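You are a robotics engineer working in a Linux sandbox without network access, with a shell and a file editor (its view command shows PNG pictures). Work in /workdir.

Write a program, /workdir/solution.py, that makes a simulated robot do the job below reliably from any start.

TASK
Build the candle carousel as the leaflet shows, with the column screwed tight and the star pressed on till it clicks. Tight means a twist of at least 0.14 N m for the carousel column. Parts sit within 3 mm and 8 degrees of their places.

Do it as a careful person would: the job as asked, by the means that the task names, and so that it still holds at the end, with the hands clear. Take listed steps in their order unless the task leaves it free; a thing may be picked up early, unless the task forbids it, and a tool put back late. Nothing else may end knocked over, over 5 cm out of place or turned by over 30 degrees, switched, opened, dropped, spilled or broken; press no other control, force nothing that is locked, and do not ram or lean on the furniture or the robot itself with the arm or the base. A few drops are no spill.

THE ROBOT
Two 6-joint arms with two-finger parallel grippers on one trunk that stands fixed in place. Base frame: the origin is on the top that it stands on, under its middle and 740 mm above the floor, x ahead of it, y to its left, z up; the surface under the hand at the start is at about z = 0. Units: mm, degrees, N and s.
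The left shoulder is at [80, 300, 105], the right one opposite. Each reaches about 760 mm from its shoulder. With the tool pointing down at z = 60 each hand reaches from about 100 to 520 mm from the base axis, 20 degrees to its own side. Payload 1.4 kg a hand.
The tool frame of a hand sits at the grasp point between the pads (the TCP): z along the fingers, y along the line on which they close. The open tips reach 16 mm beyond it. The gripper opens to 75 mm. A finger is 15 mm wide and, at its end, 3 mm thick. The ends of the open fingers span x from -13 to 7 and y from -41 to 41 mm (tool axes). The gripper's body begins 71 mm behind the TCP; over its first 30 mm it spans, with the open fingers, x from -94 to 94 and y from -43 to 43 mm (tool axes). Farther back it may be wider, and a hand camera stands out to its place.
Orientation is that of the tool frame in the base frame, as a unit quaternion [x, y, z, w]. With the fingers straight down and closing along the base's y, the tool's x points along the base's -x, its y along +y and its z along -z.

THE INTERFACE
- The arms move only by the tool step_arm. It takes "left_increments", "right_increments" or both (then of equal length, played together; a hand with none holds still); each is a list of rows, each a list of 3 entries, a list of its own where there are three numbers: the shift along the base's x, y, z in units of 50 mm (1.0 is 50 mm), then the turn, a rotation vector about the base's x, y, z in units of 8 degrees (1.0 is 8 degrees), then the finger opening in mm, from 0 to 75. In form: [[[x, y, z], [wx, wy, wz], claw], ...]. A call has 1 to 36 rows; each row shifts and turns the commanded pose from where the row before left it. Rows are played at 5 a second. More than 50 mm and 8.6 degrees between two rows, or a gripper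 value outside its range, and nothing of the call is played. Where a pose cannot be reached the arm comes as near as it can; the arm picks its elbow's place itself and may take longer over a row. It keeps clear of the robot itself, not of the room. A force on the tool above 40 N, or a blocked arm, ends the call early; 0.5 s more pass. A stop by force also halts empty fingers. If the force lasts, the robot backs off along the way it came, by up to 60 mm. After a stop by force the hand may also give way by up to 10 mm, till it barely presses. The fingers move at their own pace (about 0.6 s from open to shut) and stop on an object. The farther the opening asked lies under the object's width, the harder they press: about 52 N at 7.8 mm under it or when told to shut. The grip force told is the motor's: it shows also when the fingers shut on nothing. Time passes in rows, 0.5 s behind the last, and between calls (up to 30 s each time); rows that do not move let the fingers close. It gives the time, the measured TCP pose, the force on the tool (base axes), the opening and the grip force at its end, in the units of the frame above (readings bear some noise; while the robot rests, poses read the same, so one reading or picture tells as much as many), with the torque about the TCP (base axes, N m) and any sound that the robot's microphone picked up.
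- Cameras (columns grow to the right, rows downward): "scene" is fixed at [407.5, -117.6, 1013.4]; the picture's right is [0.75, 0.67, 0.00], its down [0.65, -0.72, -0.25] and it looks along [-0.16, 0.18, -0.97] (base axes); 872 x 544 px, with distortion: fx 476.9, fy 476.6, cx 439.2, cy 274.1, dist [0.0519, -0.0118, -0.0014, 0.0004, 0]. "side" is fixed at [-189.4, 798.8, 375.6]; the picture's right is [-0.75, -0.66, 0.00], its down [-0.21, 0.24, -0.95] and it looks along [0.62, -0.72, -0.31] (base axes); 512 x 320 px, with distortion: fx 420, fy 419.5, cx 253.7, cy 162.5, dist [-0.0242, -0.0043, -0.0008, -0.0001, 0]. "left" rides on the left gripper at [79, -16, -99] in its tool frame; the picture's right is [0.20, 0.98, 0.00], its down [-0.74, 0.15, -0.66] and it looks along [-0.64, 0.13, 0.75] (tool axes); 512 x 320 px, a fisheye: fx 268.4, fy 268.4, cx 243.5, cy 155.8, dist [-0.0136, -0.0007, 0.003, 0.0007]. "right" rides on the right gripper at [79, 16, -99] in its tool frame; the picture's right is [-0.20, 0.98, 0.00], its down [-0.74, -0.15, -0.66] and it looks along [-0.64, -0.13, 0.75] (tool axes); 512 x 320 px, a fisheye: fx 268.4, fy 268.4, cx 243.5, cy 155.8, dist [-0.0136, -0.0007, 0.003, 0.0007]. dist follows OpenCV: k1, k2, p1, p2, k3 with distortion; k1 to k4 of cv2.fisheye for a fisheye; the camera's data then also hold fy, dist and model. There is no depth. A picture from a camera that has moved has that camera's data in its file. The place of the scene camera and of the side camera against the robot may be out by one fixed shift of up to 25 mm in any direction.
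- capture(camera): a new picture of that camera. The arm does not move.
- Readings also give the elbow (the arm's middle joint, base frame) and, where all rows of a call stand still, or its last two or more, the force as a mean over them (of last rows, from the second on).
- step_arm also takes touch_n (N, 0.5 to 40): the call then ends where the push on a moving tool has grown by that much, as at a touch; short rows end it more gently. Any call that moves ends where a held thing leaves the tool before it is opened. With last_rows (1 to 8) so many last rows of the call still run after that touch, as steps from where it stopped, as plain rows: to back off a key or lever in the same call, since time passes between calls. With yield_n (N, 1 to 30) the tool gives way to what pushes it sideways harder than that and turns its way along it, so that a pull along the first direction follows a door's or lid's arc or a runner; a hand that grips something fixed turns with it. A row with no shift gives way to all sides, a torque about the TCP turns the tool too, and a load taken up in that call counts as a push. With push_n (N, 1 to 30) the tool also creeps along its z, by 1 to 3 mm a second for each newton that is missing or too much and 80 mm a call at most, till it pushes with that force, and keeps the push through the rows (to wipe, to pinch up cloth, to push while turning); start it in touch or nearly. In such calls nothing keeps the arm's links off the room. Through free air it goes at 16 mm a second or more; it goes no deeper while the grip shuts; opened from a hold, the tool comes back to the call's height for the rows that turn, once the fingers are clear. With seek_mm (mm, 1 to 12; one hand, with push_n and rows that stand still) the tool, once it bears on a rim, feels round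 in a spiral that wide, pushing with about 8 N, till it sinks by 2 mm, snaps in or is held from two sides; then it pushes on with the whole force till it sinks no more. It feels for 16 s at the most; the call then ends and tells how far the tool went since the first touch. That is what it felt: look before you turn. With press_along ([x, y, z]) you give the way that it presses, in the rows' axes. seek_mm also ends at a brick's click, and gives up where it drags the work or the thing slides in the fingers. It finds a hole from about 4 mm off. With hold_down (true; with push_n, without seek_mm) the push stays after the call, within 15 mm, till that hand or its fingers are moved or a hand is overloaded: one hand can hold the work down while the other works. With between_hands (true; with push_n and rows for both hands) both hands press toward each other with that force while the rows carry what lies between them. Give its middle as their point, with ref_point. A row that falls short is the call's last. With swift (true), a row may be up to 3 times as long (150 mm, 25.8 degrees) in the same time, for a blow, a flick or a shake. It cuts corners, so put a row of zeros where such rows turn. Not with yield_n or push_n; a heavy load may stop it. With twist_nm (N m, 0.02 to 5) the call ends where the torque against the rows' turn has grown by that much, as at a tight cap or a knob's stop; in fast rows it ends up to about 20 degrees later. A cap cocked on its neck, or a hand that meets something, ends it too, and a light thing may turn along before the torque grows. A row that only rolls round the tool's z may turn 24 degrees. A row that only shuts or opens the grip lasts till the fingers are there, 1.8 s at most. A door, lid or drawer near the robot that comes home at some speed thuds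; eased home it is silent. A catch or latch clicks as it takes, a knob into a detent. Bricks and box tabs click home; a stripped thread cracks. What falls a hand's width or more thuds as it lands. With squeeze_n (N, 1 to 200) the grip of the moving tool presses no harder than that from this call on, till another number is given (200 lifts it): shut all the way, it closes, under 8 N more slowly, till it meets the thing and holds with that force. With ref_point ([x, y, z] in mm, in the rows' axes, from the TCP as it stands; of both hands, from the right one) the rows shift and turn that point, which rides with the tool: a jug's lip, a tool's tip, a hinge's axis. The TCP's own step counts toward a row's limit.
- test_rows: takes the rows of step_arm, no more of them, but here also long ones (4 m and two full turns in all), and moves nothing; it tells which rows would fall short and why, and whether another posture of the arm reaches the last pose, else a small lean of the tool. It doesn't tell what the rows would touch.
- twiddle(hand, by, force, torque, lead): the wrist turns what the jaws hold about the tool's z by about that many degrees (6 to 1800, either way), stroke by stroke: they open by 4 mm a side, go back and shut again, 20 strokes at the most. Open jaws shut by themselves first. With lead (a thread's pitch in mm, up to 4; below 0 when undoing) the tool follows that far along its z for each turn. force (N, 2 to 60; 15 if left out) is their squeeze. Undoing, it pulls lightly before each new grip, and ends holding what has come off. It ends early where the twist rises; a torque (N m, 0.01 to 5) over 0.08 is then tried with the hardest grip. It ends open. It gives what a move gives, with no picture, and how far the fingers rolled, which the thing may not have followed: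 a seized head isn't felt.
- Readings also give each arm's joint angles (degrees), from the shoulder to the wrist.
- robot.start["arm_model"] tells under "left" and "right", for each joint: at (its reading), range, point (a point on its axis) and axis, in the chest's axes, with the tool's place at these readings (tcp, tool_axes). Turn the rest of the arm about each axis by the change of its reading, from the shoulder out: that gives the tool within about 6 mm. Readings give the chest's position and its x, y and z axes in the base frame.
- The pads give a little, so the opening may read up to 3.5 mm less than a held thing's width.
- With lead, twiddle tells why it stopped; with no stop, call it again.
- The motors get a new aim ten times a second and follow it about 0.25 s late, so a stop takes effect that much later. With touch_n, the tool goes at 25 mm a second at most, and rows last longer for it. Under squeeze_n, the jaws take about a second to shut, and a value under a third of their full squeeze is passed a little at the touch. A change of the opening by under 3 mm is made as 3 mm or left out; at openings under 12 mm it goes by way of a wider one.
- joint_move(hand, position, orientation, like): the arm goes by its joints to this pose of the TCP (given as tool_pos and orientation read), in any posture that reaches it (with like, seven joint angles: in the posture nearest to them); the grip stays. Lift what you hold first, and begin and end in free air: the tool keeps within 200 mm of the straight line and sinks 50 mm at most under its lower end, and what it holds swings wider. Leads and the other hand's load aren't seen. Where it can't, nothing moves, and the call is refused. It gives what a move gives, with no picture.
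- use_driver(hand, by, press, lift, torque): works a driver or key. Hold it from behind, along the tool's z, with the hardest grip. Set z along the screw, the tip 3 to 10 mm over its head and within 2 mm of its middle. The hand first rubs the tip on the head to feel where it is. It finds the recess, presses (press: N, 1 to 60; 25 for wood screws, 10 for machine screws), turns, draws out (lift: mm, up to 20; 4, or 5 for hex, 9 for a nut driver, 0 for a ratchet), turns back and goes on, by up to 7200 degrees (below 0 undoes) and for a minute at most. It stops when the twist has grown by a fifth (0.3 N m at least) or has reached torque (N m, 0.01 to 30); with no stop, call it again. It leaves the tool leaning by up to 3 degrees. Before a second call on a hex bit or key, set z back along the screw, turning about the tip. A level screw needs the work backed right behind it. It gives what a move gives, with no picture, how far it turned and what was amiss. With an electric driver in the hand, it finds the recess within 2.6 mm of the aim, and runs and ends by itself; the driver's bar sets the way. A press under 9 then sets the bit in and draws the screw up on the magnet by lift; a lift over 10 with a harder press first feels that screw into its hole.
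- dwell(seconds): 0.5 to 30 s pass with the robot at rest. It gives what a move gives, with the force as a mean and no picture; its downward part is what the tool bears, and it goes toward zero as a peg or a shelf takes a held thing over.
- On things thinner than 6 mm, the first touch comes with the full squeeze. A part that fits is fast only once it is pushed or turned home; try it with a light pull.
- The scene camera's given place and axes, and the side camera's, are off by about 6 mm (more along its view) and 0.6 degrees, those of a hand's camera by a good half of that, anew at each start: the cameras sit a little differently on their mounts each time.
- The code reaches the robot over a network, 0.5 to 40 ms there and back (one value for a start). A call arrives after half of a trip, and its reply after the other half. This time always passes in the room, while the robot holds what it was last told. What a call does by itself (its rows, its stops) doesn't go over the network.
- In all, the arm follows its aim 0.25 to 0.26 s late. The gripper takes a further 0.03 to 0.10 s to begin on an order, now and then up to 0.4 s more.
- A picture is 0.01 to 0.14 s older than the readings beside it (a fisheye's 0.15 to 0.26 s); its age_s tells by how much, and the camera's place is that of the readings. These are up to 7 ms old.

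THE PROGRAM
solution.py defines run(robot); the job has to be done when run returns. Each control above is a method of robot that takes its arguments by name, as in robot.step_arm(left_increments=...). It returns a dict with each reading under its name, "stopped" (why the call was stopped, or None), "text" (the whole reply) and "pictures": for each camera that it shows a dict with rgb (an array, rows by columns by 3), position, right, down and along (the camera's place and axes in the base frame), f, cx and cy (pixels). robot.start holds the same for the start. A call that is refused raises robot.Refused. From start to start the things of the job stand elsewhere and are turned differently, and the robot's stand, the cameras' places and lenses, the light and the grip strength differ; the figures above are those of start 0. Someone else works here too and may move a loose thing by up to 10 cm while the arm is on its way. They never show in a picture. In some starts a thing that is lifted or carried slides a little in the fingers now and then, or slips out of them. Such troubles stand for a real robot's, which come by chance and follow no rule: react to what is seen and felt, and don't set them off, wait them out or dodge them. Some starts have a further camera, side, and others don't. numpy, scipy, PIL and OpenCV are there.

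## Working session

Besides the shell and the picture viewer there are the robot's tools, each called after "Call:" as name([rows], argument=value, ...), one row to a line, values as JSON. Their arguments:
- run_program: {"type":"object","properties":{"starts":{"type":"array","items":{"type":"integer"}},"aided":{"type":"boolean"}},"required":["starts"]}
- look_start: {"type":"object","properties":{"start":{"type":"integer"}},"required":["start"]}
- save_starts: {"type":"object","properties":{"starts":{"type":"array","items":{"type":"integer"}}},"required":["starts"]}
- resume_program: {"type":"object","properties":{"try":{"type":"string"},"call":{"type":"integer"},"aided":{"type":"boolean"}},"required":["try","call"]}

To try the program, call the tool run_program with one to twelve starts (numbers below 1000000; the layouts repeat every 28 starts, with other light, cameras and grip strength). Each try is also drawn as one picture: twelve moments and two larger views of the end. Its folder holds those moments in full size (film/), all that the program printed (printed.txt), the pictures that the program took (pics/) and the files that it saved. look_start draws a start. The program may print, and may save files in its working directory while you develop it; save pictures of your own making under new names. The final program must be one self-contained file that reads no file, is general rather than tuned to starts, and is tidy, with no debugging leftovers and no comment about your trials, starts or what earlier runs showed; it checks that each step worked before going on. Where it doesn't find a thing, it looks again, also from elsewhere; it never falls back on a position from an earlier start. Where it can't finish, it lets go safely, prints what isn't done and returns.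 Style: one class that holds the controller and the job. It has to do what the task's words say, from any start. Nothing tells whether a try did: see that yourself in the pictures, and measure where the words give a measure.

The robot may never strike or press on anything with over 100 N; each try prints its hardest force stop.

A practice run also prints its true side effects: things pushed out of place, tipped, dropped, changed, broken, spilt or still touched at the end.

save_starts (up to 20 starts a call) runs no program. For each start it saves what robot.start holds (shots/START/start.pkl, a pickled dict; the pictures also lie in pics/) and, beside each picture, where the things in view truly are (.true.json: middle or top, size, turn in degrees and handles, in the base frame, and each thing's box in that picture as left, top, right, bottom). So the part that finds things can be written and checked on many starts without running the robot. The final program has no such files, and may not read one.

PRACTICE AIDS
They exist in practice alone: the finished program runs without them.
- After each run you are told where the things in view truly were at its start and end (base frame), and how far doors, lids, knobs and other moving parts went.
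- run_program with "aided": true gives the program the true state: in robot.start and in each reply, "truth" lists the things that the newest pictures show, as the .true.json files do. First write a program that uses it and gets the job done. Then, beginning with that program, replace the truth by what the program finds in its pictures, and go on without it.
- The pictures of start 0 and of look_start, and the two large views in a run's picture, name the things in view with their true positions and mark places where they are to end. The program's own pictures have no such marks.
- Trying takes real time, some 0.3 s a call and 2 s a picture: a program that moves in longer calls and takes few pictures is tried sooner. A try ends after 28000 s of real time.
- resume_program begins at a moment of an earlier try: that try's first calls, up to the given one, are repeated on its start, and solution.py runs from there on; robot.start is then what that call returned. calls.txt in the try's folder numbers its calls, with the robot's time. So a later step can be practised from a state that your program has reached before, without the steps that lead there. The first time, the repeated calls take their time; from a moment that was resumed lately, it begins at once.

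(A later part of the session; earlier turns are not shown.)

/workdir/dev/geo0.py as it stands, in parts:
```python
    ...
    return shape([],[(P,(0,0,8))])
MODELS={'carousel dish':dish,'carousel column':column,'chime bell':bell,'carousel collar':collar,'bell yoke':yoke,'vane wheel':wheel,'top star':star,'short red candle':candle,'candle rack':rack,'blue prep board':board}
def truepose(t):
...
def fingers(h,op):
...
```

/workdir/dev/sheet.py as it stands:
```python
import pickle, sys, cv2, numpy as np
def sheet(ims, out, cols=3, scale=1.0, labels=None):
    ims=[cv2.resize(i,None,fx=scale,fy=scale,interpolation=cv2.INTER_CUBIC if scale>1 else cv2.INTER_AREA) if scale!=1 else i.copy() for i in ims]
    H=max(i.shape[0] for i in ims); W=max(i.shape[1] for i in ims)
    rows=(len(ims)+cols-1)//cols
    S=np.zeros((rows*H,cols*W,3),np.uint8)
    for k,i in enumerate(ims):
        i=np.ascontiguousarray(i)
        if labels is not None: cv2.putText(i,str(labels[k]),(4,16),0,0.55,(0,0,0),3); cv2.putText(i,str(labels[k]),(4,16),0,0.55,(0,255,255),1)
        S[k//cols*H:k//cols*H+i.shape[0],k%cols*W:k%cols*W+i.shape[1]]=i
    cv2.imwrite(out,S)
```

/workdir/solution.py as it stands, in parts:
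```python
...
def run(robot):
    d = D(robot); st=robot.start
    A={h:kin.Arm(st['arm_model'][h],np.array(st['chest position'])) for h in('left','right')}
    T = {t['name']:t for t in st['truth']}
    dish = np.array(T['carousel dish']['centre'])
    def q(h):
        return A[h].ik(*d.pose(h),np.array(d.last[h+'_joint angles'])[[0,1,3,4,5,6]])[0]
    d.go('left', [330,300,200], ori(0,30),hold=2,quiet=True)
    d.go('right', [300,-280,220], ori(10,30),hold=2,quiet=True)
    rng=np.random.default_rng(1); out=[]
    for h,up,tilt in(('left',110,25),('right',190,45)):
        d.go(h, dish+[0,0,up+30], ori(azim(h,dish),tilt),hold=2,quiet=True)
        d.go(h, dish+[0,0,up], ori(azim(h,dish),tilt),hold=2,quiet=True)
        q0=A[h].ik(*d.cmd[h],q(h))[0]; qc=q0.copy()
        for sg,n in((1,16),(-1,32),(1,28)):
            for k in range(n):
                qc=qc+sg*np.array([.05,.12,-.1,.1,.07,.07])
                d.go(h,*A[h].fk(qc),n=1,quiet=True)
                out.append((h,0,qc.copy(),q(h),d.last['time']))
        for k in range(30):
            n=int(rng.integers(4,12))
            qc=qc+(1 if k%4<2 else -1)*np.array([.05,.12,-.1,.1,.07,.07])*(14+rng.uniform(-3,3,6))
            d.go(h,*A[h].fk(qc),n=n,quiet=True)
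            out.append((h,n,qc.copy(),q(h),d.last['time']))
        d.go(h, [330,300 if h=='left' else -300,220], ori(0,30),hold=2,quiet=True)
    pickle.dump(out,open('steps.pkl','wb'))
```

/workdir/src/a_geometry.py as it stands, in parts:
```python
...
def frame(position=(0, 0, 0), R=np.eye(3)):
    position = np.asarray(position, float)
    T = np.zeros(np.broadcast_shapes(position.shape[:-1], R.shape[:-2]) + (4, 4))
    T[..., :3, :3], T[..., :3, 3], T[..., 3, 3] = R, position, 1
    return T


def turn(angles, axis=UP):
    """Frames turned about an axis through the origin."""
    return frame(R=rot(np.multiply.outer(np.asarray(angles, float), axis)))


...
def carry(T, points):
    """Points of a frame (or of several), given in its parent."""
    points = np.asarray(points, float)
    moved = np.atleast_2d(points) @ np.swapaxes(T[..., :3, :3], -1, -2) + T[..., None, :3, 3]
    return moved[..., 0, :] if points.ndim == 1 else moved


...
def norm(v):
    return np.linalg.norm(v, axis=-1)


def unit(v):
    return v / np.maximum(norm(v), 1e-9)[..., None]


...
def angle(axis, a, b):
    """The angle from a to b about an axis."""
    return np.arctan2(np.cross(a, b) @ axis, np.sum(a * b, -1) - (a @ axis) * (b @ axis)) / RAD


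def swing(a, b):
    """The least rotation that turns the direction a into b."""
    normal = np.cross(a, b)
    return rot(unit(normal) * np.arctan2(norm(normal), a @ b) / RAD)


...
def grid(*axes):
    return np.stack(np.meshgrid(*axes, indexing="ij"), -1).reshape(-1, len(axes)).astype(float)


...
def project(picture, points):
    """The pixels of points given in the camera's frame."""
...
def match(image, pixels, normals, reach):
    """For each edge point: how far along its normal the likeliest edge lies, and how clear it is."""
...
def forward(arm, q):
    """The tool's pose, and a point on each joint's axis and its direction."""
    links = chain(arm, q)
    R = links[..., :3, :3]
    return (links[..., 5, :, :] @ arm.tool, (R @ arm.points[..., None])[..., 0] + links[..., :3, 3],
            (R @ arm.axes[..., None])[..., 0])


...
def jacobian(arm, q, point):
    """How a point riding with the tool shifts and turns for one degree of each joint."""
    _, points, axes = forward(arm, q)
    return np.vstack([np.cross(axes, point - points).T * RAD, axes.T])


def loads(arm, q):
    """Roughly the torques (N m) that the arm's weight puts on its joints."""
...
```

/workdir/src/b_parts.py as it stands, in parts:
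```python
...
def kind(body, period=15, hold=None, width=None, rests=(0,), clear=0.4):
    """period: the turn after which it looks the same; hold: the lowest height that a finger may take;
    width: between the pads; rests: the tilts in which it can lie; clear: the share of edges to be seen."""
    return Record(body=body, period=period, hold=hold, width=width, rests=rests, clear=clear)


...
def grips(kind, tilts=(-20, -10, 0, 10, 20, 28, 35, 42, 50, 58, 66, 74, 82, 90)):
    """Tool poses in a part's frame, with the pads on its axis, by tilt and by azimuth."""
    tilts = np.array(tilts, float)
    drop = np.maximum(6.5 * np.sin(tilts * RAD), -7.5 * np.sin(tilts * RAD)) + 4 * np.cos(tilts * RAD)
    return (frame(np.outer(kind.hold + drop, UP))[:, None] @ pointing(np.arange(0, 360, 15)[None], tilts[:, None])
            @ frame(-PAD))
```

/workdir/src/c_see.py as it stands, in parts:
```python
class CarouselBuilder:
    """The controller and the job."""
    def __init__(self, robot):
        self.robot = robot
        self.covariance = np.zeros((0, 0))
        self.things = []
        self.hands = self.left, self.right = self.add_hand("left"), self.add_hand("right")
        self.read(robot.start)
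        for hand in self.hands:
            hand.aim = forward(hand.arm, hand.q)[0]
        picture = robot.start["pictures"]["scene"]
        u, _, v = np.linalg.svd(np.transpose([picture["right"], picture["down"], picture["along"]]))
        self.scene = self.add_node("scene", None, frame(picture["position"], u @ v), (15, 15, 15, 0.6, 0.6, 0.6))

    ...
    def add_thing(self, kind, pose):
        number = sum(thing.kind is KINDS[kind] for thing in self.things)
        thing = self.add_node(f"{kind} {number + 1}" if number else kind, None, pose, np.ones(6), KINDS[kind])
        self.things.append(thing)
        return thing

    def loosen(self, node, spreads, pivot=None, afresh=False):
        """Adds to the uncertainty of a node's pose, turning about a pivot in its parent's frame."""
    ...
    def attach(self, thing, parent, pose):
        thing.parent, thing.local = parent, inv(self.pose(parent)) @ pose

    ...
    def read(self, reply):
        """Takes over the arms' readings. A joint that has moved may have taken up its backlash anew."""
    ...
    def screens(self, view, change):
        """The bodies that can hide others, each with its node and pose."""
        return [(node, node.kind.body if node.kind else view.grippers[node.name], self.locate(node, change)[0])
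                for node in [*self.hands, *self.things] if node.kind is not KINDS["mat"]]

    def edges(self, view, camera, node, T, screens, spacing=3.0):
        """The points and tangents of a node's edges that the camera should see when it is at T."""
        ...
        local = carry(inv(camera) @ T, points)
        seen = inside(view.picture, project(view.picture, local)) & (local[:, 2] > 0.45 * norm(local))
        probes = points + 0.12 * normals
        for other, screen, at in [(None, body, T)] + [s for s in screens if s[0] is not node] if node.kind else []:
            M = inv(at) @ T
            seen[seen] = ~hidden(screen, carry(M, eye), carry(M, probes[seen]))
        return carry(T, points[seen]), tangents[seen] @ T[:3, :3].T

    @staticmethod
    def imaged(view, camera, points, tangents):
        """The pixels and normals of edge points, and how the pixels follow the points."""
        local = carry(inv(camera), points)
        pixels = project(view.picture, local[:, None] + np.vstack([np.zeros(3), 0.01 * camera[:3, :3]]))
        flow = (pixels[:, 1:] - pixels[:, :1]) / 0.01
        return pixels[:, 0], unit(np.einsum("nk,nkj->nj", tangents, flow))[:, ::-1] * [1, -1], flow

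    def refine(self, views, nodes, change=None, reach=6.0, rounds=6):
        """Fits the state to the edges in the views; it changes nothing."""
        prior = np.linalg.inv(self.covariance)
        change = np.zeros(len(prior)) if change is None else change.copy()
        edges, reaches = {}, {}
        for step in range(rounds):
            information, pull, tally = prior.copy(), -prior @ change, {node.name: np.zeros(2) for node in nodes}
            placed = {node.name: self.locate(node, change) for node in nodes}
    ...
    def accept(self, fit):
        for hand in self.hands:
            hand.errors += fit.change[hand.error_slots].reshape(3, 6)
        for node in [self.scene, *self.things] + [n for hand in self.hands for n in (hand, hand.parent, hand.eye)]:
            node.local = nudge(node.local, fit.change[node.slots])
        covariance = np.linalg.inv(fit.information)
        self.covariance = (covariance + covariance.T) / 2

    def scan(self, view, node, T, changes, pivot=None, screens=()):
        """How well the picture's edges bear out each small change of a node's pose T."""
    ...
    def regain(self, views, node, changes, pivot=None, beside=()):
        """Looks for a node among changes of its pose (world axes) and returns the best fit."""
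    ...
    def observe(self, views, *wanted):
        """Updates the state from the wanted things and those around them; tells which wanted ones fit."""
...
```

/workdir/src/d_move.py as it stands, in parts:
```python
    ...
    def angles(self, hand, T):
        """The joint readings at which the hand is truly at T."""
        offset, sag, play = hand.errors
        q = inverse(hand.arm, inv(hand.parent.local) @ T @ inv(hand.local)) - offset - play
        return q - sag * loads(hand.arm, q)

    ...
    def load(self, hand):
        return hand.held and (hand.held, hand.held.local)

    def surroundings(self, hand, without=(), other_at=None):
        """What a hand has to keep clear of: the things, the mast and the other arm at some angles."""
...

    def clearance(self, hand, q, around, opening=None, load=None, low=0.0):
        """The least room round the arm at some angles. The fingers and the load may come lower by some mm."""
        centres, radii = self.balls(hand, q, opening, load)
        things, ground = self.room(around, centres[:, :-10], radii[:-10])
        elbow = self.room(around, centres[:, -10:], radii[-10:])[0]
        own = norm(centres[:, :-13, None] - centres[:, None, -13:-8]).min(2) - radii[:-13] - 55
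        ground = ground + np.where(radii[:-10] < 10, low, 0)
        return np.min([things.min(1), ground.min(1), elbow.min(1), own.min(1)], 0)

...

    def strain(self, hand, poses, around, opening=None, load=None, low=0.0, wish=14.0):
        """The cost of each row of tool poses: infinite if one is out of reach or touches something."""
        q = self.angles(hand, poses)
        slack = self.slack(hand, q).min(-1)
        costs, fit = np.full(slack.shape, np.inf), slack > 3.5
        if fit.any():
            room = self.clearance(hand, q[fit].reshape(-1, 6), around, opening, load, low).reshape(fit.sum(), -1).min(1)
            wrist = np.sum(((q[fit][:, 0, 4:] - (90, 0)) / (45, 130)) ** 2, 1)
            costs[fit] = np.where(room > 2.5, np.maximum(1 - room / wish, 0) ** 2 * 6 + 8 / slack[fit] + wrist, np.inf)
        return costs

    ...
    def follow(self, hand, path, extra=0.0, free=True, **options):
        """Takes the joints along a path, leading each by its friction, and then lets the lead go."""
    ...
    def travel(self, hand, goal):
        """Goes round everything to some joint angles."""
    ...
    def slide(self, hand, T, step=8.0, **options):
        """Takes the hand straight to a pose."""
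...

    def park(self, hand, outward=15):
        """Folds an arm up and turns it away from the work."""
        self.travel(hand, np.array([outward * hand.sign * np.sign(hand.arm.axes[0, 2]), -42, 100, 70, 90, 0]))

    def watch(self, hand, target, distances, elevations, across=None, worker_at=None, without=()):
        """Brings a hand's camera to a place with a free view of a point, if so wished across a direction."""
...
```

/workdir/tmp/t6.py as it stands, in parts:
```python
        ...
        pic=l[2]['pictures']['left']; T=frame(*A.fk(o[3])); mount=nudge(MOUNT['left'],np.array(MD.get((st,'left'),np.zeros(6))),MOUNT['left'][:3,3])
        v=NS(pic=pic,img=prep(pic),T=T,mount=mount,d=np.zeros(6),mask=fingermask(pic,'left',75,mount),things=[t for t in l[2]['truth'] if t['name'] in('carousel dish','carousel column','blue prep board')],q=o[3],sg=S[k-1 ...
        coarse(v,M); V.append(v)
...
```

```bash
cd /workdir; python - <<'E'
s=open('src/d_move.py').read()
s=s.replace('load=None, low=0.0):\n        """The least room round the arm at some angles. The fingers and the load may come lower by some mm."""','load=None, low=False):\n        """The least room round the arm at some angles. With low, the fingers may all but touch the table."""')
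s=s.replace('ground = ground + np.where(radii[:-10] < 10, low, 0)','ground = ground * np.where(low & (radii[:-10] < 10), 4, 1)')
s=s.replace('low=0.0, wish','low=False, wish')
open('src/d_move.py','w').write(s)
s=open('src/c_see.py').read()
s=s.replace("        self.things = []\n","        self.things, self.mat, self.heard = [], None, 0\n")
open('src/c_see.py','w').write(s)
E
cat > src/e_find.py <<'E'
    # ------------------------------------------------------------ finding things

    def calibrate_eye(self, hand):
        """Finds how a camera sits on its hand from the edges of the fingers."""
        for opening in (75, 28):
            self.grip(hand, opening)
            view = self.view(hand.eye)
            start = np.zeros(len(self.covariance))
            if opening == 75:
                shifts = grid(*[np.arange(-10, 10.1, 1.0)] * 3, [0], [0], [0])
                ratings = self.scan(view, hand, self.pose(hand), shifts) - 2e-4 * norm(shifts) ** 2
                start[hand.eye.slots[:3]] = -shifts[ratings.argmax(), :3] @ self.pose(hand)[:3, :3]
            fit = self.refine([view], [hand], start, 3.0, 8)
            if fit.scores[hand.name] > 0.3:
                self.accept(fit)

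    def lay(self, thing):
        """Takes a thing as lying free, somewhere about where it is believed to be."""
        T = self.pose(thing)
        self.attach(thing, None, T)
        beyond = (abs(carry(inv(self.pose(self.mat)) @ T, thing.kind.body.skin)[:, :2]) - (400, 150)).max(1)
        if beyond.min() < 6 and beyond.max() > -6:
            spreads = (8, 8, 3, 10, 10, 10)
        else:
            spreads = (8, 8, 0.3, 0.5, 0.5, 10) if T[2, 2] > 0.9 else (8, 8, 1, 4, 4, 10)
        self.loosen(thing, spreads, carry(T, thing.kind.body.middle), afresh=True)

    def look(self, hands, *wanted):
        """Looks at some things and finds them again if they have shifted; fails if one isn't there."""
        views = [self.view(hand.eye) for hand in hands]
        seen = self.observe(views, *wanted)
        for thing in wanted:
            if thing not in seen and not self.recover(views, thing):
                raise RuntimeError(f"the {thing.name} is not where it was")

    def recover(self, views, thing):
        """Looks for a thing close to its believed pose: slid in the fingers, or shifted on its base."""
        T, pivot = self.pose(thing), None
        if thing.parent in self.hands:
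            tool = self.pose(thing.parent)
            pivot = carry(tool, PAD)
            changes = grid(np.arange(-12, 13), [0], np.arange(-12, 13), [0], np.arange(-24, 25, 2), [0])
            changes = (changes.reshape(-1, 3) @ tool[:3, :3].T).reshape(-1, 6)
            self.loosen(thing, (3, 0.3, 3, 1, 6, 3), PAD)
        else:
            step = np.clip(norm(self.pose(views[0].eye)[:3, 3] - T[:3, 3]) / 200, 1, 4)
            shifts = np.arange(-20, 21) * step
            changes = grid(shifts, shifts, [0], [0], [0], (-8, 0, 8) if thing.kind.period > 15 else [0])
            self.loosen(thing, (4, 4, 0.1, 0.1, 0.1, 3))
        fit = self.regain(views, thing, changes, pivot)
        if fit.scores[thing.name] < thing.kind.clear:
            return False
        self.accept(fit)
        return bool(self.observe(views, thing))

    def calibrate_arm(self, hand):
        """Learns an arm's errors by looking at the dish from several sides."""
        centre = self.pose(self.dish)[:3, 3]
        for distance, elevation, bearing in ((300, 45, 0), (230, 55, 60), (210, 25, -30), (210, 30, 30)):
            sight = rot(UP * (bearing + 90)) @ (centre - hand.arm.points[0])
            self.watch(hand, centre, (distance, distance + 40), (elevation, elevation - 12), sight, without=[self.dish])
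            self.look([hand], self.dish)

E
cat > src/f_job.py <<'E'
    # ------------------------------------------------------------ planning

    def grip_costs(self, hand, part, poses, around, lift, mask):
        """The cost of each grip (where the mask is set) on a part at each pose, with the way to and from it."""
        tools = poses[:, None] @ grips(part.kind)[mask]
        rows = np.stack([tools, tools @ frame(-45 * UP), frame(lift * UP) @ tools], 2)
        costs = np.full((len(poses),) + mask.shape, np.inf)
        costs[:, mask] = self.strain(hand, rows.reshape(-1, 3, 4, 4), around, part.kind.width + 18, low=True).reshape(len(poses), -1)
        return costs

    @staticmethod
    def pair(part, taking, giving):
        """The cheapest grip that serves both for taking a part and for giving it, the part's symmetry allowed."""
        fold = part.kind.period // 15
        alike = giving.min(0).reshape(len(taking), -1, fold).min(1)
        total = taking + np.tile(alike, 24 // fold)
        return total.min(), np.unravel_index(total.argmin(), total.shape)

    def plan(self, part, seat):
        """Chooses a hand and a grip that bring a part to its seat, or else to a stop from where one can."""
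        body = part.kind.body
        finger = FINGER_BALLS + (0, part.kind.width / 2 + 9, 0, 0)
        balls = np.vstack([finger, finger * (1, -1, 1, 1), PALM_BALLS])
        fitting = (cKDTree(body.skin).query(carry(grips(part.kind), balls[:, :3]))[0] - balls[:, 3]).min(-1) > 1.5
        here, seats = self.pose(part)[None], self.pose(seat.host) @ seat.poses
        plans, ends = [], []
        for hand in self.hands:
            around = self.surroundings(hand, [part], self.folded(self.other(hand)))
            taking = self.grip_costs(hand, part, here, around, 30, fitting)[0]
            giving = self.grip_costs(hand, part, seats, around, seat.entry + 14, fitting) + seat.tilt_costs[:, None]
            cost, grip = self.pair(part, taking, giving)
            plans.append((cost, hand, grip, None))
            ends.append((hand, around, taking, giving))
        if min(plan[0] for plan in plans) > 7:
            stops = self.stops(part)
            onward = np.full(len(stops), np.inf)
            for hand, around, _, giving in ends:
                fold = part.kind.period // 15
                useful = np.tile(np.isfinite(giving.min(0)).reshape(len(fitting), -1, fold).any(1), 24 // fold) & fitting
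                if useful.any():
                    costs = self.grip_costs(hand, part, stops, around, 30, useful)
                    onward = np.minimum(onward, [self.pair(part, taking, giving)[0] for taking in costs])
            best = np.argsort(onward)[:min(np.isfinite(onward).sum(), 30)]
            for (hand, around, taking, _), index in product(ends, best):
                if np.isfinite(taking).any():
                    fold = part.kind.period // 15
                    useful = np.tile(np.isfinite(taking).reshape(len(fitting), -1, fold).any(1), 24 // fold) & fitting
                    cost, grip = self.pair(part, taking, self.grip_costs(hand, part, stops[index][None], around, 30, useful))
                    plans.append((onward[index] + cost / 3 + 3, hand, grip, stops[index]))
        cost, hand, grip, stop = min(plans, key=lambda plan: plan[0])
        if not np.isfinite(cost):
            raise RuntimeError(f"no grip brings the {part.name} to its place")
        return hand, grips(part.kind)[grip], stop

    def stops(self, part):
        """Free places on the mat where a part can be put down, upright or lying as it does."""
        body, mat = part.kind.body, self.pose(self.mat)
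        dice = np.random.default_rng(1)
        tilts = dice.choice([0] + [part.kind.rests[0]] * 3, 600)
        poses = turn(dice.uniform(0, 360, 600)) @ turn(tilts, (1, 0, 0)) @ frame(-body.middle)
        poses[:, :3, 3] += carry(mat, dice.uniform((-390, -140, 8), (390, 140, 8), (600, 3)))
        poses[:, 2, 3] += mat[2, 3] + 8 - carry(poses, body.skin)[..., 2].min(1)
        skins = carry(poses, body.skin[::5])
        free = self.surroundings(self.left, [part]).tree.query(skins, distance_upper_bound=40)[0].min(1) > 25
        free &= (abs(carry(inv(mat), skins)[..., :2]) < (385, 135)).all((1, 2))
        free &= norm(poses[:, :2, 3] - self.pose(self.dish)[:2, 3]) > 110
        return poses[free][:70]

    def turned_to_suit(self, hand, poses, lift):
        """Of the poses in which the held part may be put down, the one that suits the arm best."""
        part = hand.held
        poses = (poses[:, None] @ turn(np.arange(0, 360, part.kind.period))).reshape(-1, 4, 4)
        tools = poses @ inv(part.local)
        rows = np.stack([tools, tools @ frame(-40 * UP), frame(lift * UP) @ tools], 1)
        around = self.surroundings(hand, other_at=self.folded(self.other(hand)))
        costs = self.strain(hand, rows, around, part.kind.width + 16, low=True)
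        return poses[costs.argmin()] if np.isfinite(costs.min()) else None

    # ------------------------------------------------------------ handling

    def pick(self, hand, part, grip):
        """Takes a part, looking at it on the way in, and lifts it."""
        self.park(self.other(hand))
        hand.opening = part.kind.width + 18
        self.travel(hand, self.angles(hand, self.pose(part) @ grip @ frame(-45 * UP)))
        self.look([hand], part)
        self.slide(hand, self.pose(part) @ grip @ frame(-16 * UP))
        self.look([hand], part)
        self.slide(hand, self.pose(part) @ grip @ frame(-3 * UP), 4)
        self.home_in(hand, part, grip)
        self.grip(hand, 0, squeeze_n=20)
        self.take_over(hand, part)
        self.slide(hand, frame(30 * UP) @ self.pose(hand), 5)
        self.check_hold(hand)
        self.look([hand], part)

    def home_in(self, hand, part, grip):
        """Trims the open hand into a grip."""
        weights = np.diag(1 / np.array([1.3, 1.3, 1.1, 2, 2, 2]))
        for _ in range(3):
            self.trim(hand, self.angles(hand, self.pose(part) @ grip), PAD, weights)
            self.look([hand], part)
            if norm(carry(self.pose(hand), PAD) - carry(self.pose(part) @ grip, PAD)) < 2.2:
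                return

    def take_over(self, hand, part):
        """Takes a part as held: the pads have drawn its axis into their middle plane."""
        hand.held = part
        self.attach(part, hand, self.pose(part))
        axis, origin = part.local[:3, 2], part.local[:3, 3]
        middle = origin + axis * ((PAD - origin) @ axis)
        part.local = frame(middle * (1, 0, 1), swing(axis, unit(axis * (1, 0, 1)))) @ frame(-middle) @ part.local
        self.loosen(part, (1, 0.3, 1, 0.7, 2, 2), PAD, afresh=True)
        self.check_hold(hand)

    def check_hold(self, hand):
        if not -4.5 < hand.gap - hand.held.kind.width < 3:
            raise RuntimeError(f"the {hand.held.name} is not in the {hand.name}")

    def release(self, hand, host=None):
        """Opens the fingers and draws them back."""
        part, hand.held = hand.held, None
        self.attach(part, host, self.pose(part))
        self.grip(hand, part.kind.width + 16)
        self.slide(hand, self.pose(hand) @ frame(-40 * UP), 6)

    def put_down(self, hand, stop):
        """Sets the held part down on the mat."""
        part = hand.held
        suited = self.turned_to_suit(hand, stop[None], 30)
        tool = (stop if suited is None else suited) @ inv(part.local)
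        self.travel(hand, self.angles(hand, frame(30 * UP) @ tool))
        self.look([hand], part)
        tool = (stop if suited is None else suited) @ inv(part.local)
        self.slide(hand, frame(7 * UP) @ tool)
        self.slide(hand, frame(-3 * UP) @ tool, 2.5, free=False)
        self.release(hand)
        self.lay(part)
        self.look([hand], part)

    def aim_of(self, hand, seat, height):
        """The hand's pose that has its part so high over the seat."""
        part = hand.held
        pose = self.pose(seat.host) @ seat.chosen @ frame(height * UP)
        if part.kind.period == 15:
            pose = pose @ turn(angle(pose[:3, 2], pose[:3, 0], self.pose(part)[:3, 0]))
        return pose @ inv(part.local)

    def offset(self, part, seat):
        """Where a part's foot is against its seat."""
        return (inv(self.pose(seat.host) @ seat.chosen) @ self.pose(part))[:3, 3]

    def line_up(self, hand, seat):
        """Trims the hand till the shoulder alone would lower its part into the seat's mouth."""
        part = hand.held
        for _ in range(14):
            self.loosen(part, (0.3, 0.1, 0.3, 0.15, 0.4, 0.3), PAD)
            self.look(self.hands, seat.host, part)
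            self.check_hold(hand)
            goal, mouth = self.angles(hand, self.aim_of(hand, seat, seat.entry - 0.5)), carry(part.local, seat.mouth * UP)
            arc = jacobian(hand.arm, goal, carry(forward(hand.arm, goal)[0], mouth))[:3, 1]
            goal[1] += 7 / arc[2]
            weights = np.eye(6)
            weights[:2, 2] = -arc[:2] / arc[2]
            weights /= np.array([0.55, 0.55, 2.5, 1.1, 1.1, 2.5])[:, None]
            if not self.trim(hand, goal, mouth, weights, 5):
                return arc[2]
        raise RuntimeError(f"the {part.name} does not come into line")

    def insert(self, hand, seat):
        """Lowers the held part onto its seat."""
        part, other = hand.held, self.other(hand)
        pose = self.turned_to_suit(hand, self.pose(seat.host) @ seat.poses, seat.entry + 14)
        if pose is None:
            raise RuntimeError(f"the {part.name} sits badly in the {hand.name}")
        seat.chosen = inv(self.pose(seat.host)) @ pose
        way = self.angles(hand, frame(np.outer((seat.entry + 14, 0), UP)) @ pose @ inv(part.local))
        target = carry(pose, (seat.entry + seat.mouth) * UP)
        sight = target - (frame(seat.entry * UP) @ pose @ inv(part.local) @ hand.eye.local)[:3, 3]
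        self.watch(other, target, (220, 260, 300), (18, 30, 8, 42), sight, np.vstack([way, hand.q]), [seat.host])
        self.look([other], self.dish, seat.host)
        self.travel(hand, self.angles(hand, frame((seat.entry + 14) * UP) @ self.pose(seat.host) @ seat.chosen @ inv(part.local)))
        for _ in range(4):
            rate = self.line_up(hand, seat)
            drop = self.offset(part, seat)[2] - seat.entry + 3
            path = list(hand.q + np.outer(np.linspace(0.25, 1, 4), (0, -drop / rate, 0, 0, 0, 0)))
            deeper = [self.angles(hand, self.aim_of(hand, seat, seat.entry - depth)) for depth in (3, 5, 7, 9)]
            self.follow(hand, path + [path[-1] + q - deeper[0] for q in deeper[1:]], free=False)
            self.jostled(part)
            self.look(self.hands, seat.host, part)
            offset = self.offset(part, seat)
            if offset[2] < seat.entry - 2.5 and norm(offset[:2]) < 2:
                return
            self.slide(hand, self.aim_of(hand, seat, seat.entry + 9), 4, free=False)
        raise RuntimeError(f"the {part.name} does not go in")

    def jostled(self, part):
        """After a touch, the part may have given in the fingers and the carousel may have shifted."""
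        self.loosen(part, (0.7, 0.2, 0.7, 0.5, 1.5, 1), PAD)
        self.loosen(self.dish, (0.8, 0.8, 0.05, 0.15, 0.15, 0.7))

    def lower(self, hand, seat):
        """Guides a part that has entered down to its seat."""
        part = hand.held
        for _ in range(8):
            height = self.offset(part, seat)[2]
            if height < 1.5:
                return
            self.slide(hand, self.aim_of(hand, seat, height - 25 if height > 32 else -3), 4, free=False)
            self.jostled(part)
            self.look(self.hands, seat.host, part)

    def fetch(self, part, seat):
        """Gets a part into a hand that can bring it to its seat."""
        for _ in range(4):
            hand, grip, stop = self.plan(part, seat)
            self.pick(hand, part, grip)
            if stop is None:
                return hand
            self.put_down(hand, stop)
        raise RuntimeError(f"the {part.name} can't be brought to its place")

E
python - <<'E'
s=open('/workdir/src/d_move.py').read()
s=s.replace('''    def park(self, hand, outward=15):
        """Folds an arm up and turns it away from the work."""
        self.travel(hand, np.array([outward * hand.sign * np.sign(hand.arm.axes[0, 2]), -42, 100, 70, 90, 0]))
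''','''    @staticmethod
    def folded(hand, outward=15):
        return np.array([outward * hand.sign * np.sign(hand.arm.axes[0, 2]), -42, 100, 70, 90, 0])

    def park(self, hand, outward=15):
        """Folds an arm up and turns it away from the work."""
        self.travel(hand, self.folded(hand, outward))
''')
open('/workdir/src/d_move.py','w').write(s)
E
cat > dev/devhooks.py <<'E'

# ================= development only =================
import os, pickle, time, traceback, sys
np.set_printoptions(precision=2, suppress=True, linewidth=200)
TRUE = {'carousel dish':'dish','carousel column':'column','chime bell':'bell','carousel collar':'collar','bell yoke':'yoke','vane wheel':'wheel','top star':'star','short red candle':'candle','candle rack':'rack','blue prep board':'mat','carousel leaflet':'leaflet'}
class Spy:
    def __init__(s, robot, dev): s.r=robot; s.start=robot.start; s.dev=dev; s.Refused=robot.Refused; s.n=0; s.truth=robot.start.get('truth'); s.time=0
    def __getattr__(s, name):
        f=getattr(s.r,name)
        def call(**kw):
            rep=f(**kw); s.n+=1; s.last=rep; s.time=rep.get('time',s.time)
            if rep.get('truth'): s.truth=rep['truth']
            if name!='capture':
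                odd=[l for l in rep['text'].split('\n') if l and not l.startswith(('time','left_','right_','chest','truth'))]
                if odd or rep['stopped']: s.dev.log('  reply',name,rep['stopped'],odd)
            return rep
        return call
class Dev(CarouselBuilder):
    def __init__(s, robot):
        s.f=open('log.txt','w'); s.depth=0; s.shots=0; os.makedirs('ov',exist_ok=True); s.views=None
        super().__init__(Spy(robot,s))
    def log(s,*a):
        print(f'{s.robot.n:4d} {time.process_time():5.0f}',' '*s.depth,*a,file=s.f,flush=True)
    def true(s,*names):
        return [(t['name'].split()[-1],t['centre'],t['yaw'],t['tilt']) for t in s.robot.truth or [] if TRUE.get(t['name']) in names]
    def seed(s, noise=4):
        rng=np.random.default_rng(0)
        for t in sorted(s.robot.start['truth'],key=lambda t:t['name']!='blue prep board'):
            if t['name'] not in TRUE: continue
            k=TRUE[t['name']]; R=rot([0,0,t['yaw']])
            if k=='star' or t['tilt']>60: R=R@rot([t['tilt'],0,0])
            T=frame(np.array(t['centre'])-R[:,2]*t['size'][2]/2+np.r_[rng.normal(0,noise,2),0]*(k not in('mat','rack','candle')),R)
            th=s.add_thing(k,T)
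            if k=='mat': s.mat=th; s.loosen(th,(4,4,.01,.01,.01,.7),afresh=True)
            else: s.lay(th)
            if k=='candle': s.loosen(th,(2,2,1,1,1,1),afresh=True)
            if k=='dish': s.dish=th
    def of(s,k): return [t for t in s.things if t.kind is KINDS[k]]
    def view(s,eye):
        v=super().view(eye); v.n=s.robot.n; return v
    def refine(s,views,nodes,*a,**k):
        fit=super().refine(views,nodes,*a,**k); fit.views=views; fit.nodes=nodes; s.fits.append(fit) if hasattr(s,'fits') else None; return fit
    def draw(s,views,tag=''):
        for v in views:
            z=2; im=cv2.resize(v.picture['rgb'][:,:,::-1],None,fx=z,fy=z,interpolation=cv2.INTER_CUBIC); cam=s.pose(v.eye); sc=s.screens(v,np.zeros(len(s.covariance)))
            for n in s.things+([v.eye.parent] if tag=='f' else []):
                P,_=s.edges(v,cam,n,s.pose(n),sc,4)
                for u in project(v.picture,carry(inv(cam),P)): cv2.circle(im,tuple(np.round(((u+.5)*z-.5)*8).astype(int).tolist()),6,(255,0,255) if n.parent not in s.hands else (0,255,0),-1,cv2.LINE_AA,3)
            cv2.imwrite(f'ov/{v.n:04d}{v.eye.name[0]}.jpg',im if v.eye.name=='scene' else im[::-1,::-1],[1,85])
    def look(s,hands,*wanted):
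        s.fits=[]
        try: return super().look(hands,*wanted)
        finally:
            if s.fits:
                f=s.fits[0]; s.draw(f.views)
                s.log('look',' '.join(f"{n}:{f.scores[n]:.2f}/{int(f.counts[n])}" for n in f.scores if f.counts[n] and (n in [w.name for w in wanted] or f.scores[n]<.4)),f'sur {f.surprise:.0f}',
                      *([f'REGAIN',[round(max(g.scores.values(),default=0),2) for g in s.fits[2:]]] if len(s.fits)>2 else []))
    def calibrate_eye(s,hand):
        s.fits=[]; super().calibrate_eye(hand); s.draw(s.fits[-1].views,'f')
        s.log('eye',hand.side,[round(f.scores[hand.name],2) for f in s.fits],hand.eye.local[:3,3]-MOUNTS[hand.side][:3,3])
    def trim(s,hand,goal,point,weights,tries=8):
        e=lambda: weights@jacobian(hand.arm,hand.q,carry(forward(hand.arm,hand.q)[0],point))@(goal-hand.q)
        e0=e(); n=s.robot.n; r=super().trim(hand,goal,point,weights,tries); s.log('trim',e0.round(1),'->',e().round(1) if r else '',s.robot.n-n); return r
    def offset(s,part,seat):
        M=inv(s.pose(seat.host)@seat.chosen)@s.pose(part); s.log('offset',M[:3,3].round(1),'tilt',(M[:2,2]/RAD).round(1),'F',part.parent.force if part.parent in s.hands else '',s.true(part.name.split()[0])[:1] if part.kind is not KINDS['candle'] else ''); return M[:3,3]
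    def plan(s,part,seat):
        h,g,stop=super().plan(part,seat); s.log('plan',part.name,h.side,'tilt',round(np.degrees(np.arccos(-g[2,2]))*np.sign(-g[2,0])),'stop',None if stop is None else (stop[:3,3].round(),stop[:3,2].round(1))); return h,g,stop
    def take_over(s,hand,part):
        try: super().take_over(hand,part)
        finally: s.log('grip',part.name,'gap',hand.gap,'pad in part',carry(inv(part.local),PAD).round(1))
def traced(name):
    f=getattr(Dev,name)
    def g(s,*a,**k):
        s.log('>',name,*[x.name for x in a if hasattr(x,'name')]); s.depth+=1
        try: return f(s,*a,**k)
        except Exception as e:
            if not getattr(e,'told',0): s.log('!!',repr(e)); e.told=1
            raise
        finally: s.depth-=1
    setattr(Dev,name,g)
for n in 'pick put_down insert lower release calibrate_arm screw click mount find stroke steady'.split():
    if hasattr(Dev,n): traced(n)
E
cat > dev/t_col.py <<'E'
def seat(host,poses,entry,mouth=0,best=35):
    return Record(host=host,poses=poses.reshape(-1,4,4),entry=entry,mouth=mouth,tilt_costs=((np.array((-20, -10, 0, 10, 20, 28, 35, 42, 50, 58, 66, 74, 82, 90))-best)/30.)**2)
def run(robot):
    s=Dev(robot)
    try:
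        s.seed()
        for h in s.hands: s.park(h); s.calibrate_eye(h)
        for h in s.hands:
            s.calibrate_arm(h); s.park(h); s.log(h.errors[:2],h.parent.local[:3,3],s.pose(s.dish)[:3,3],s.true('dish'))
        col=s.of('column')[0]
        st=seat(s.dish,frame((0,0,14)),12)
        h=s.fetch(col,st); s.insert(h,st); s.lower(h,st)
    except Exception:
        s.log(traceback.format_exc())
E
cat > mk.sh <<'E'
#!/bin/bash
cd /workdir; cat src/[a-f]_*.py dev/devhooks.py dev/$1.py > solution.py; python -m py_compile solution.py
E
chmod +x mk.sh; ./mk.sh t_col
```

```text
(no output)
```

Call:
run_program(starts=[0], aided=true)

```text
start 0: the program ran to its end; ended at 46 s after 16 calls; force stops 0; side effects: none; picture: runs/008_start0/film.png
truly, at the start (base frame, mm): carousel dish middle [316.0, 99.0, 21.0], turned -78.0 degrees; short red candle middle [270.0, 416.0, 51.0], turned -90.0 degrees; short red candle middle [270.0, 372.0, 51.0], turned -90.0 degrees; short red candle middle [270.0, 328.0, 51.0], turned -90.0 degrees; short red candle middle [270.0, 284.0, 51.0], turned -90.0 degrees; bell yoke middle [259.0, -118.0, 23.0], turned -17.0 degrees; chime bell middle [216.0, -197.0, 20.0], turned 78.0 degrees; chime bell middle [374.0, -283.0, 20.0], turned -86.0 degrees; carousel collar middle [379.0, 306.0, 19.0], turned 54.0 degrees; vane wheel middle [496.0, -212.0, 19.0], turned 115.0 degrees; carousel column middle [430.0, -45.0, 97.0], turned -90.0 degrees; top star middle [328.0, 465.0, 15.0], turned -45.0 degrees; candle rack middle [270.0, 350.0, 18.0], turned -90.0 degrees; carousel leaflet middle [600.0, 301.0, 133.0], turned -89.0 degrees; blue prep board middle [340.0, 100.0, 4.0], turned -90.0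 degrees
truly, at the end (base frame, mm): carousel dish middle [328.0, 20.0, 21.0], turned -80.0 degrees; short red candle middle [270.0, 416.0, 51.0], turned -90.0 degrees; short red candle middle [270.0, 372.0, 51.0], turned -90.0 degrees; short red candle middle [270.0, 328.0, 51.0], turned -90.0 degrees; short red candle middle [270.0, 284.0, 51.0], turned -90.0 degrees; bell yoke middle [259.0, -118.0, 23.0], turned -17.0 degrees; chime bell middle [216.0, -197.0, 20.0], turned 78.0 degrees; chime bell middle [374.0, -283.0, 20.0], turned -86.0 degrees; carousel collar middle [379.0, 306.0, 19.0], turned 54.0 degrees; vane wheel middle [496.0, -212.0, 19.0], turned 115.0 degrees; carousel column middle [430.0, -45.0, 97.0], turned -90.0 degrees; top star middle [328.0, 465.0, 15.0], turned -45.0 degrees; blue prep board middle [340.0, 100.0, 4.0], turned -90.0 degrees; candle rack middle [270.0, 350.0, 18.0], turned -90.0 degrees; carousel leaflet middle [600.0, 301.0, 133.0], turned -89.0 degrees
```

```bash
cd /workdir; cat $(ls -d runs/* | tail -1)/log.txt
```

```text
   1     4    reply step_arm None ["left joints allow a turn about the tool's z of: [140.0, -140.0]"]
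   2     4    reply step_arm None ["left joints allow a turn about the tool's z of: [140.0, -140.0]"]
   4     4    reply step_arm None ["left joints allow a turn about the tool's z of: [140.0, -140.0]"]
   5     4  eye left [np.float64(0.88), np.float64(0.82)] [-0.5   0.99  3.63]
   6     6    reply step_arm None ["right joints allow a turn about the tool's z of: [140.0, -140.0]"]
   7     6    reply step_arm None ["right joints allow a turn about the tool's z of: [140.0, -140.0]"]
   9     6    reply step_arm None ["right joints allow a turn about the tool's z of: [140.0, -140.0]"]
  10     6  eye right [np.float64(0.92), np.float64(0.83)] [0.4  0.59 0.72]
  10     6  > calibrate_arm left hand
  11     9     reply step_arm None ["left joints allow a turn about the tool's z of: [130.0, -130.0]"]
  12     9   look dish:0.62/826 candle:0.38/22 candle 2:0.20/65 candle 3:0.29/75 candle 4:0.22/85 rack:0.20/317 sur 6
  13    15     reply step_arm None ["left joints allow a turn about the tool's z of: [200.0, -50.0]"]
  14    15   look dish:0.68/952 sur 4
  15    23     reply step_arm None ["left joints allow a turn about the tool's z of: [100.0, -150.0]"]
  16    23   look dish:0.09/986 sur 1 REGAIN [np.float64(0.1), np.float64(0.1), np.float64(0.09)]
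  16    23   !! RuntimeError('the dish is not where it was')
  16    23  Traceback (most recent call last):
  File "solution.py", line 1253, in run
    s.calibrate_arm(h); s.park(h); s.log(h.errors[:2],h.parent.local[:3,3],s.pose(s.dish)[:3,3],s.true('dish'))
    ~~~~~~~~~~~~~~~^^^
  File "solution.py", line 1237, in g
    try: return f(s,*a,**k)
                ~^^^^^^^^^^
  File "solution.py", line 939, in calibrate_arm
    self.look([hand], self.dish)
    ~~~~~~~~~^^^^^^^^^^^^^^^^^^^
  File "solution.py", line 1214, in look
    try: return super().look(hands,*wanted)
                ~~~~~~~~~~~~^^^^^^^^^^^^^^^
  File "solution.py", line 911, in look
    raise RuntimeError(f"the {thing.name} is not where it was")
RuntimeError: the dish is not where it was
```

```bash
cd /workdir; cat > ov.sh <<'E'
#!/bin/bash
# ov.sh run scale cols n1 n2 ...
cd /workdir; python - "$@" <<'P'
import sys,glob; sys.path.insert(0,'dev')
from sheet import *
r=glob.glob('runs/'+sys.argv[1]+'*')[0]; fs=[f for n in sys.argv[4:] for f in sorted(glob.glob(f'{r}/ov/{int(n):04d}*.jpg'))]
sheet([cv2.imread(f) for f in fs],'tmp/a.png',int(sys.argv[3]),float(sys.argv[2]),[f[-9:-4] for f in fs])
P
E
chmod +x ov.sh; ./ov.sh 008 .75 2 5 12 14 16
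```

```text
(no output)
```

View /workdir/tmp/a.png

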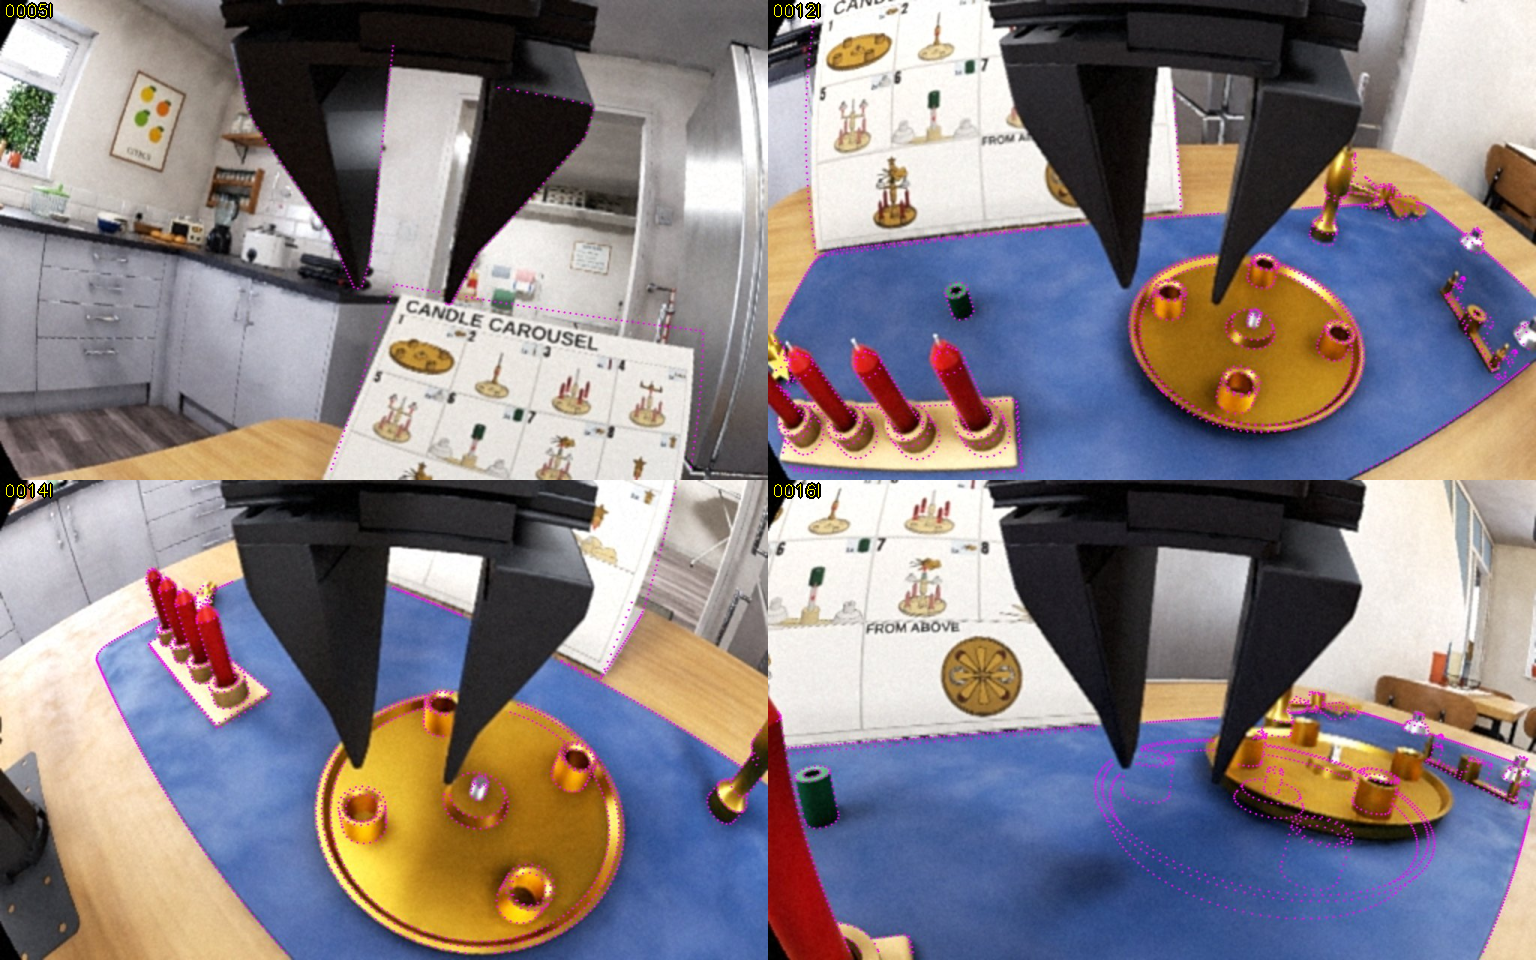

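```bash
cd /workdir
sed -i "s/if l and not l.startswith(('time','left_','right_','chest','truth'))/if l and not l.startswith(('time','left_','right_','chest','truth')) and 'allow a turn' not in l/; s/\[round(f.scores\[hand.name\],2) for f in s.fits\]/np.array([f.scores[hand.name] for f in s.fits])/; s/\[round(max(g.scores.values(),default=0),2) for g in s.fits\[2:\]\]/np.array([max(g.scores.values(),default=0) for g in s.fits[2:]])/" dev/devhooks.py
cat > dev/fake.py <<'E'
import glob,sys,json,pickle,os,time
os.environ['OPENBLAS_NUM_THREADS']='1'
for f in sorted(glob.glob('/workdir/src/[a-f]_*.py'))[:0]: pass
src=''.join(open(f).read() for f in sorted(glob.glob('/workdir/src/[a-f]_*.py')))+open('/workdir/dev/devhooks.py').read()
open('/workdir/tmp/all.py','w').write(src); exec(compile(src,'/workdir/tmp/all.py','exec'))
import re
def start_of(st):
    d=pickle.load(open(f'/workdir/shots/{st}/start.pkl','rb'))
    b=open('/workdir/all_truth.txt').read().split('-- ')[1:][st]; T=[]
    for l in b.strip().split('\n')[1:]:
        m=re.match(r'\s*(.*?) (\[.*?\]) (\[.*?\]) (\S+) (\S+)',l); T.append(dict(name=m[1],centre=eval(m[2]),size=eval(m[3]),yaw=float(m[4]),tilt=float(m[5])))
    d['truth']=T; return d
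class Fake(Dev):
    def __init__(s,st,quiet=False):
        os.chdir('/workdir/tmp'); super().__init__(Record(start=start_of(st),Refused=Exception)); s.notes=[]
        if not quiet: s.f=sys.stdout
    def follow(s,hand,path,extra=0,free=True,**k):
        hand.q=np.array(path[-1]); hand.loads=loads(hand.arm,hand.q); hand.gap=hand.opening if hand.opening else hand.gap; s.robot.n+=1
    def grip(s,hand,opening,**k): hand.opening=opening; hand.gap=opening if opening else s.w
    def look(s,hands,*w): s.w=w[-1].kind.width if w and w[-1].kind.width else getattr(s,'w',8)
    def trim(s,hand,goal,*a,**k):
        m=abs(goal-hand.q).max()>.01; s.follow(hand,[goal]); return m
    def offset(s,part,seat): return CarouselBuilder.offset(s,part,seat)
    def check_hold(s,h): pass
E
cat > tmp/t9.py <<'E'
exec(open('/workdir/dev/fake.py').read())
import cProfile,pstats
s=Fake(0); s.seed(0)
def go():
    for h in s.hands: s.park(h); s.log('parked',s.pose(h)[:3,3])
    for h in s.hands: s.calibrate_arm(h); s.park(h)
cProfile.run('go()','/tmp/p'); pstats.Stats('/tmp/p').sort_stats('cumtime').print_stats(14)
E
python tmp/t9.py | cut -c1-150
```

```text
   1     5  parked [235.47 347.13 299.37]
   2     8  parked [ 235.55 -346.87  299.4 ]
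   2     8  > calibrate_arm left hand
   7    46  > calibrate_arm right hand
Wed Dec 30 04:17:11 2026    /tmp/p

         18015042 function calls (18014610 primitive calls) in 83.847 seconds

   Ordered by: cumulative time
   List reduced from 218 to 14 due to restriction <14>

   ncalls  tottime  percall  cumtime  percall filename:lineno(function)
        1    0.000    0.000   83.847   83.847 {built-in method builtins.exec}
        1    0.000    0.000   83.847   83.847 <string>:1(<module>)
        1    0.000    0.000   83.847   83.847 /workdir/tmp/t9.py:4(go)
       12    0.004    0.000   83.598    6.967 /workdir/tmp/all.py:804(travel)
       12    0.388    0.032   83.573    6.964 /workdir/tmp/all.py:744(route)
        2    0.000    0.000   66.917   33.458 /workdir/tmp/all.py:1235(g)
        2    0.000    0.000   66.917   33.458 /workdir/tmp/all.py:933(calibrate_arm)
        8    0.002    0.000   66.916    8.364 /workdir/tmp/all.py:858(watch)
     8194    1.091    0.000   61.996    0.008 /workdir/tmp/all.py:714(clearance)
    16396   46.874    0.003   51.598    0.003 /workdir/tmp/all.py:700(room)
    28220    3.192    0.000   24.506    0.001 /workdir/tmp/all.py:667(balls)
    19998    0.390    0.000   19.719    0.001 /workdir/tmp/all.py:739(way)
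        4    0.000    0.000   16.928    4.232 /workdir/tmp/all.py:854(park)
    28248    0.199    0.000   15.332    0.001 /workdir/tmp/all.py:302(loads)
```

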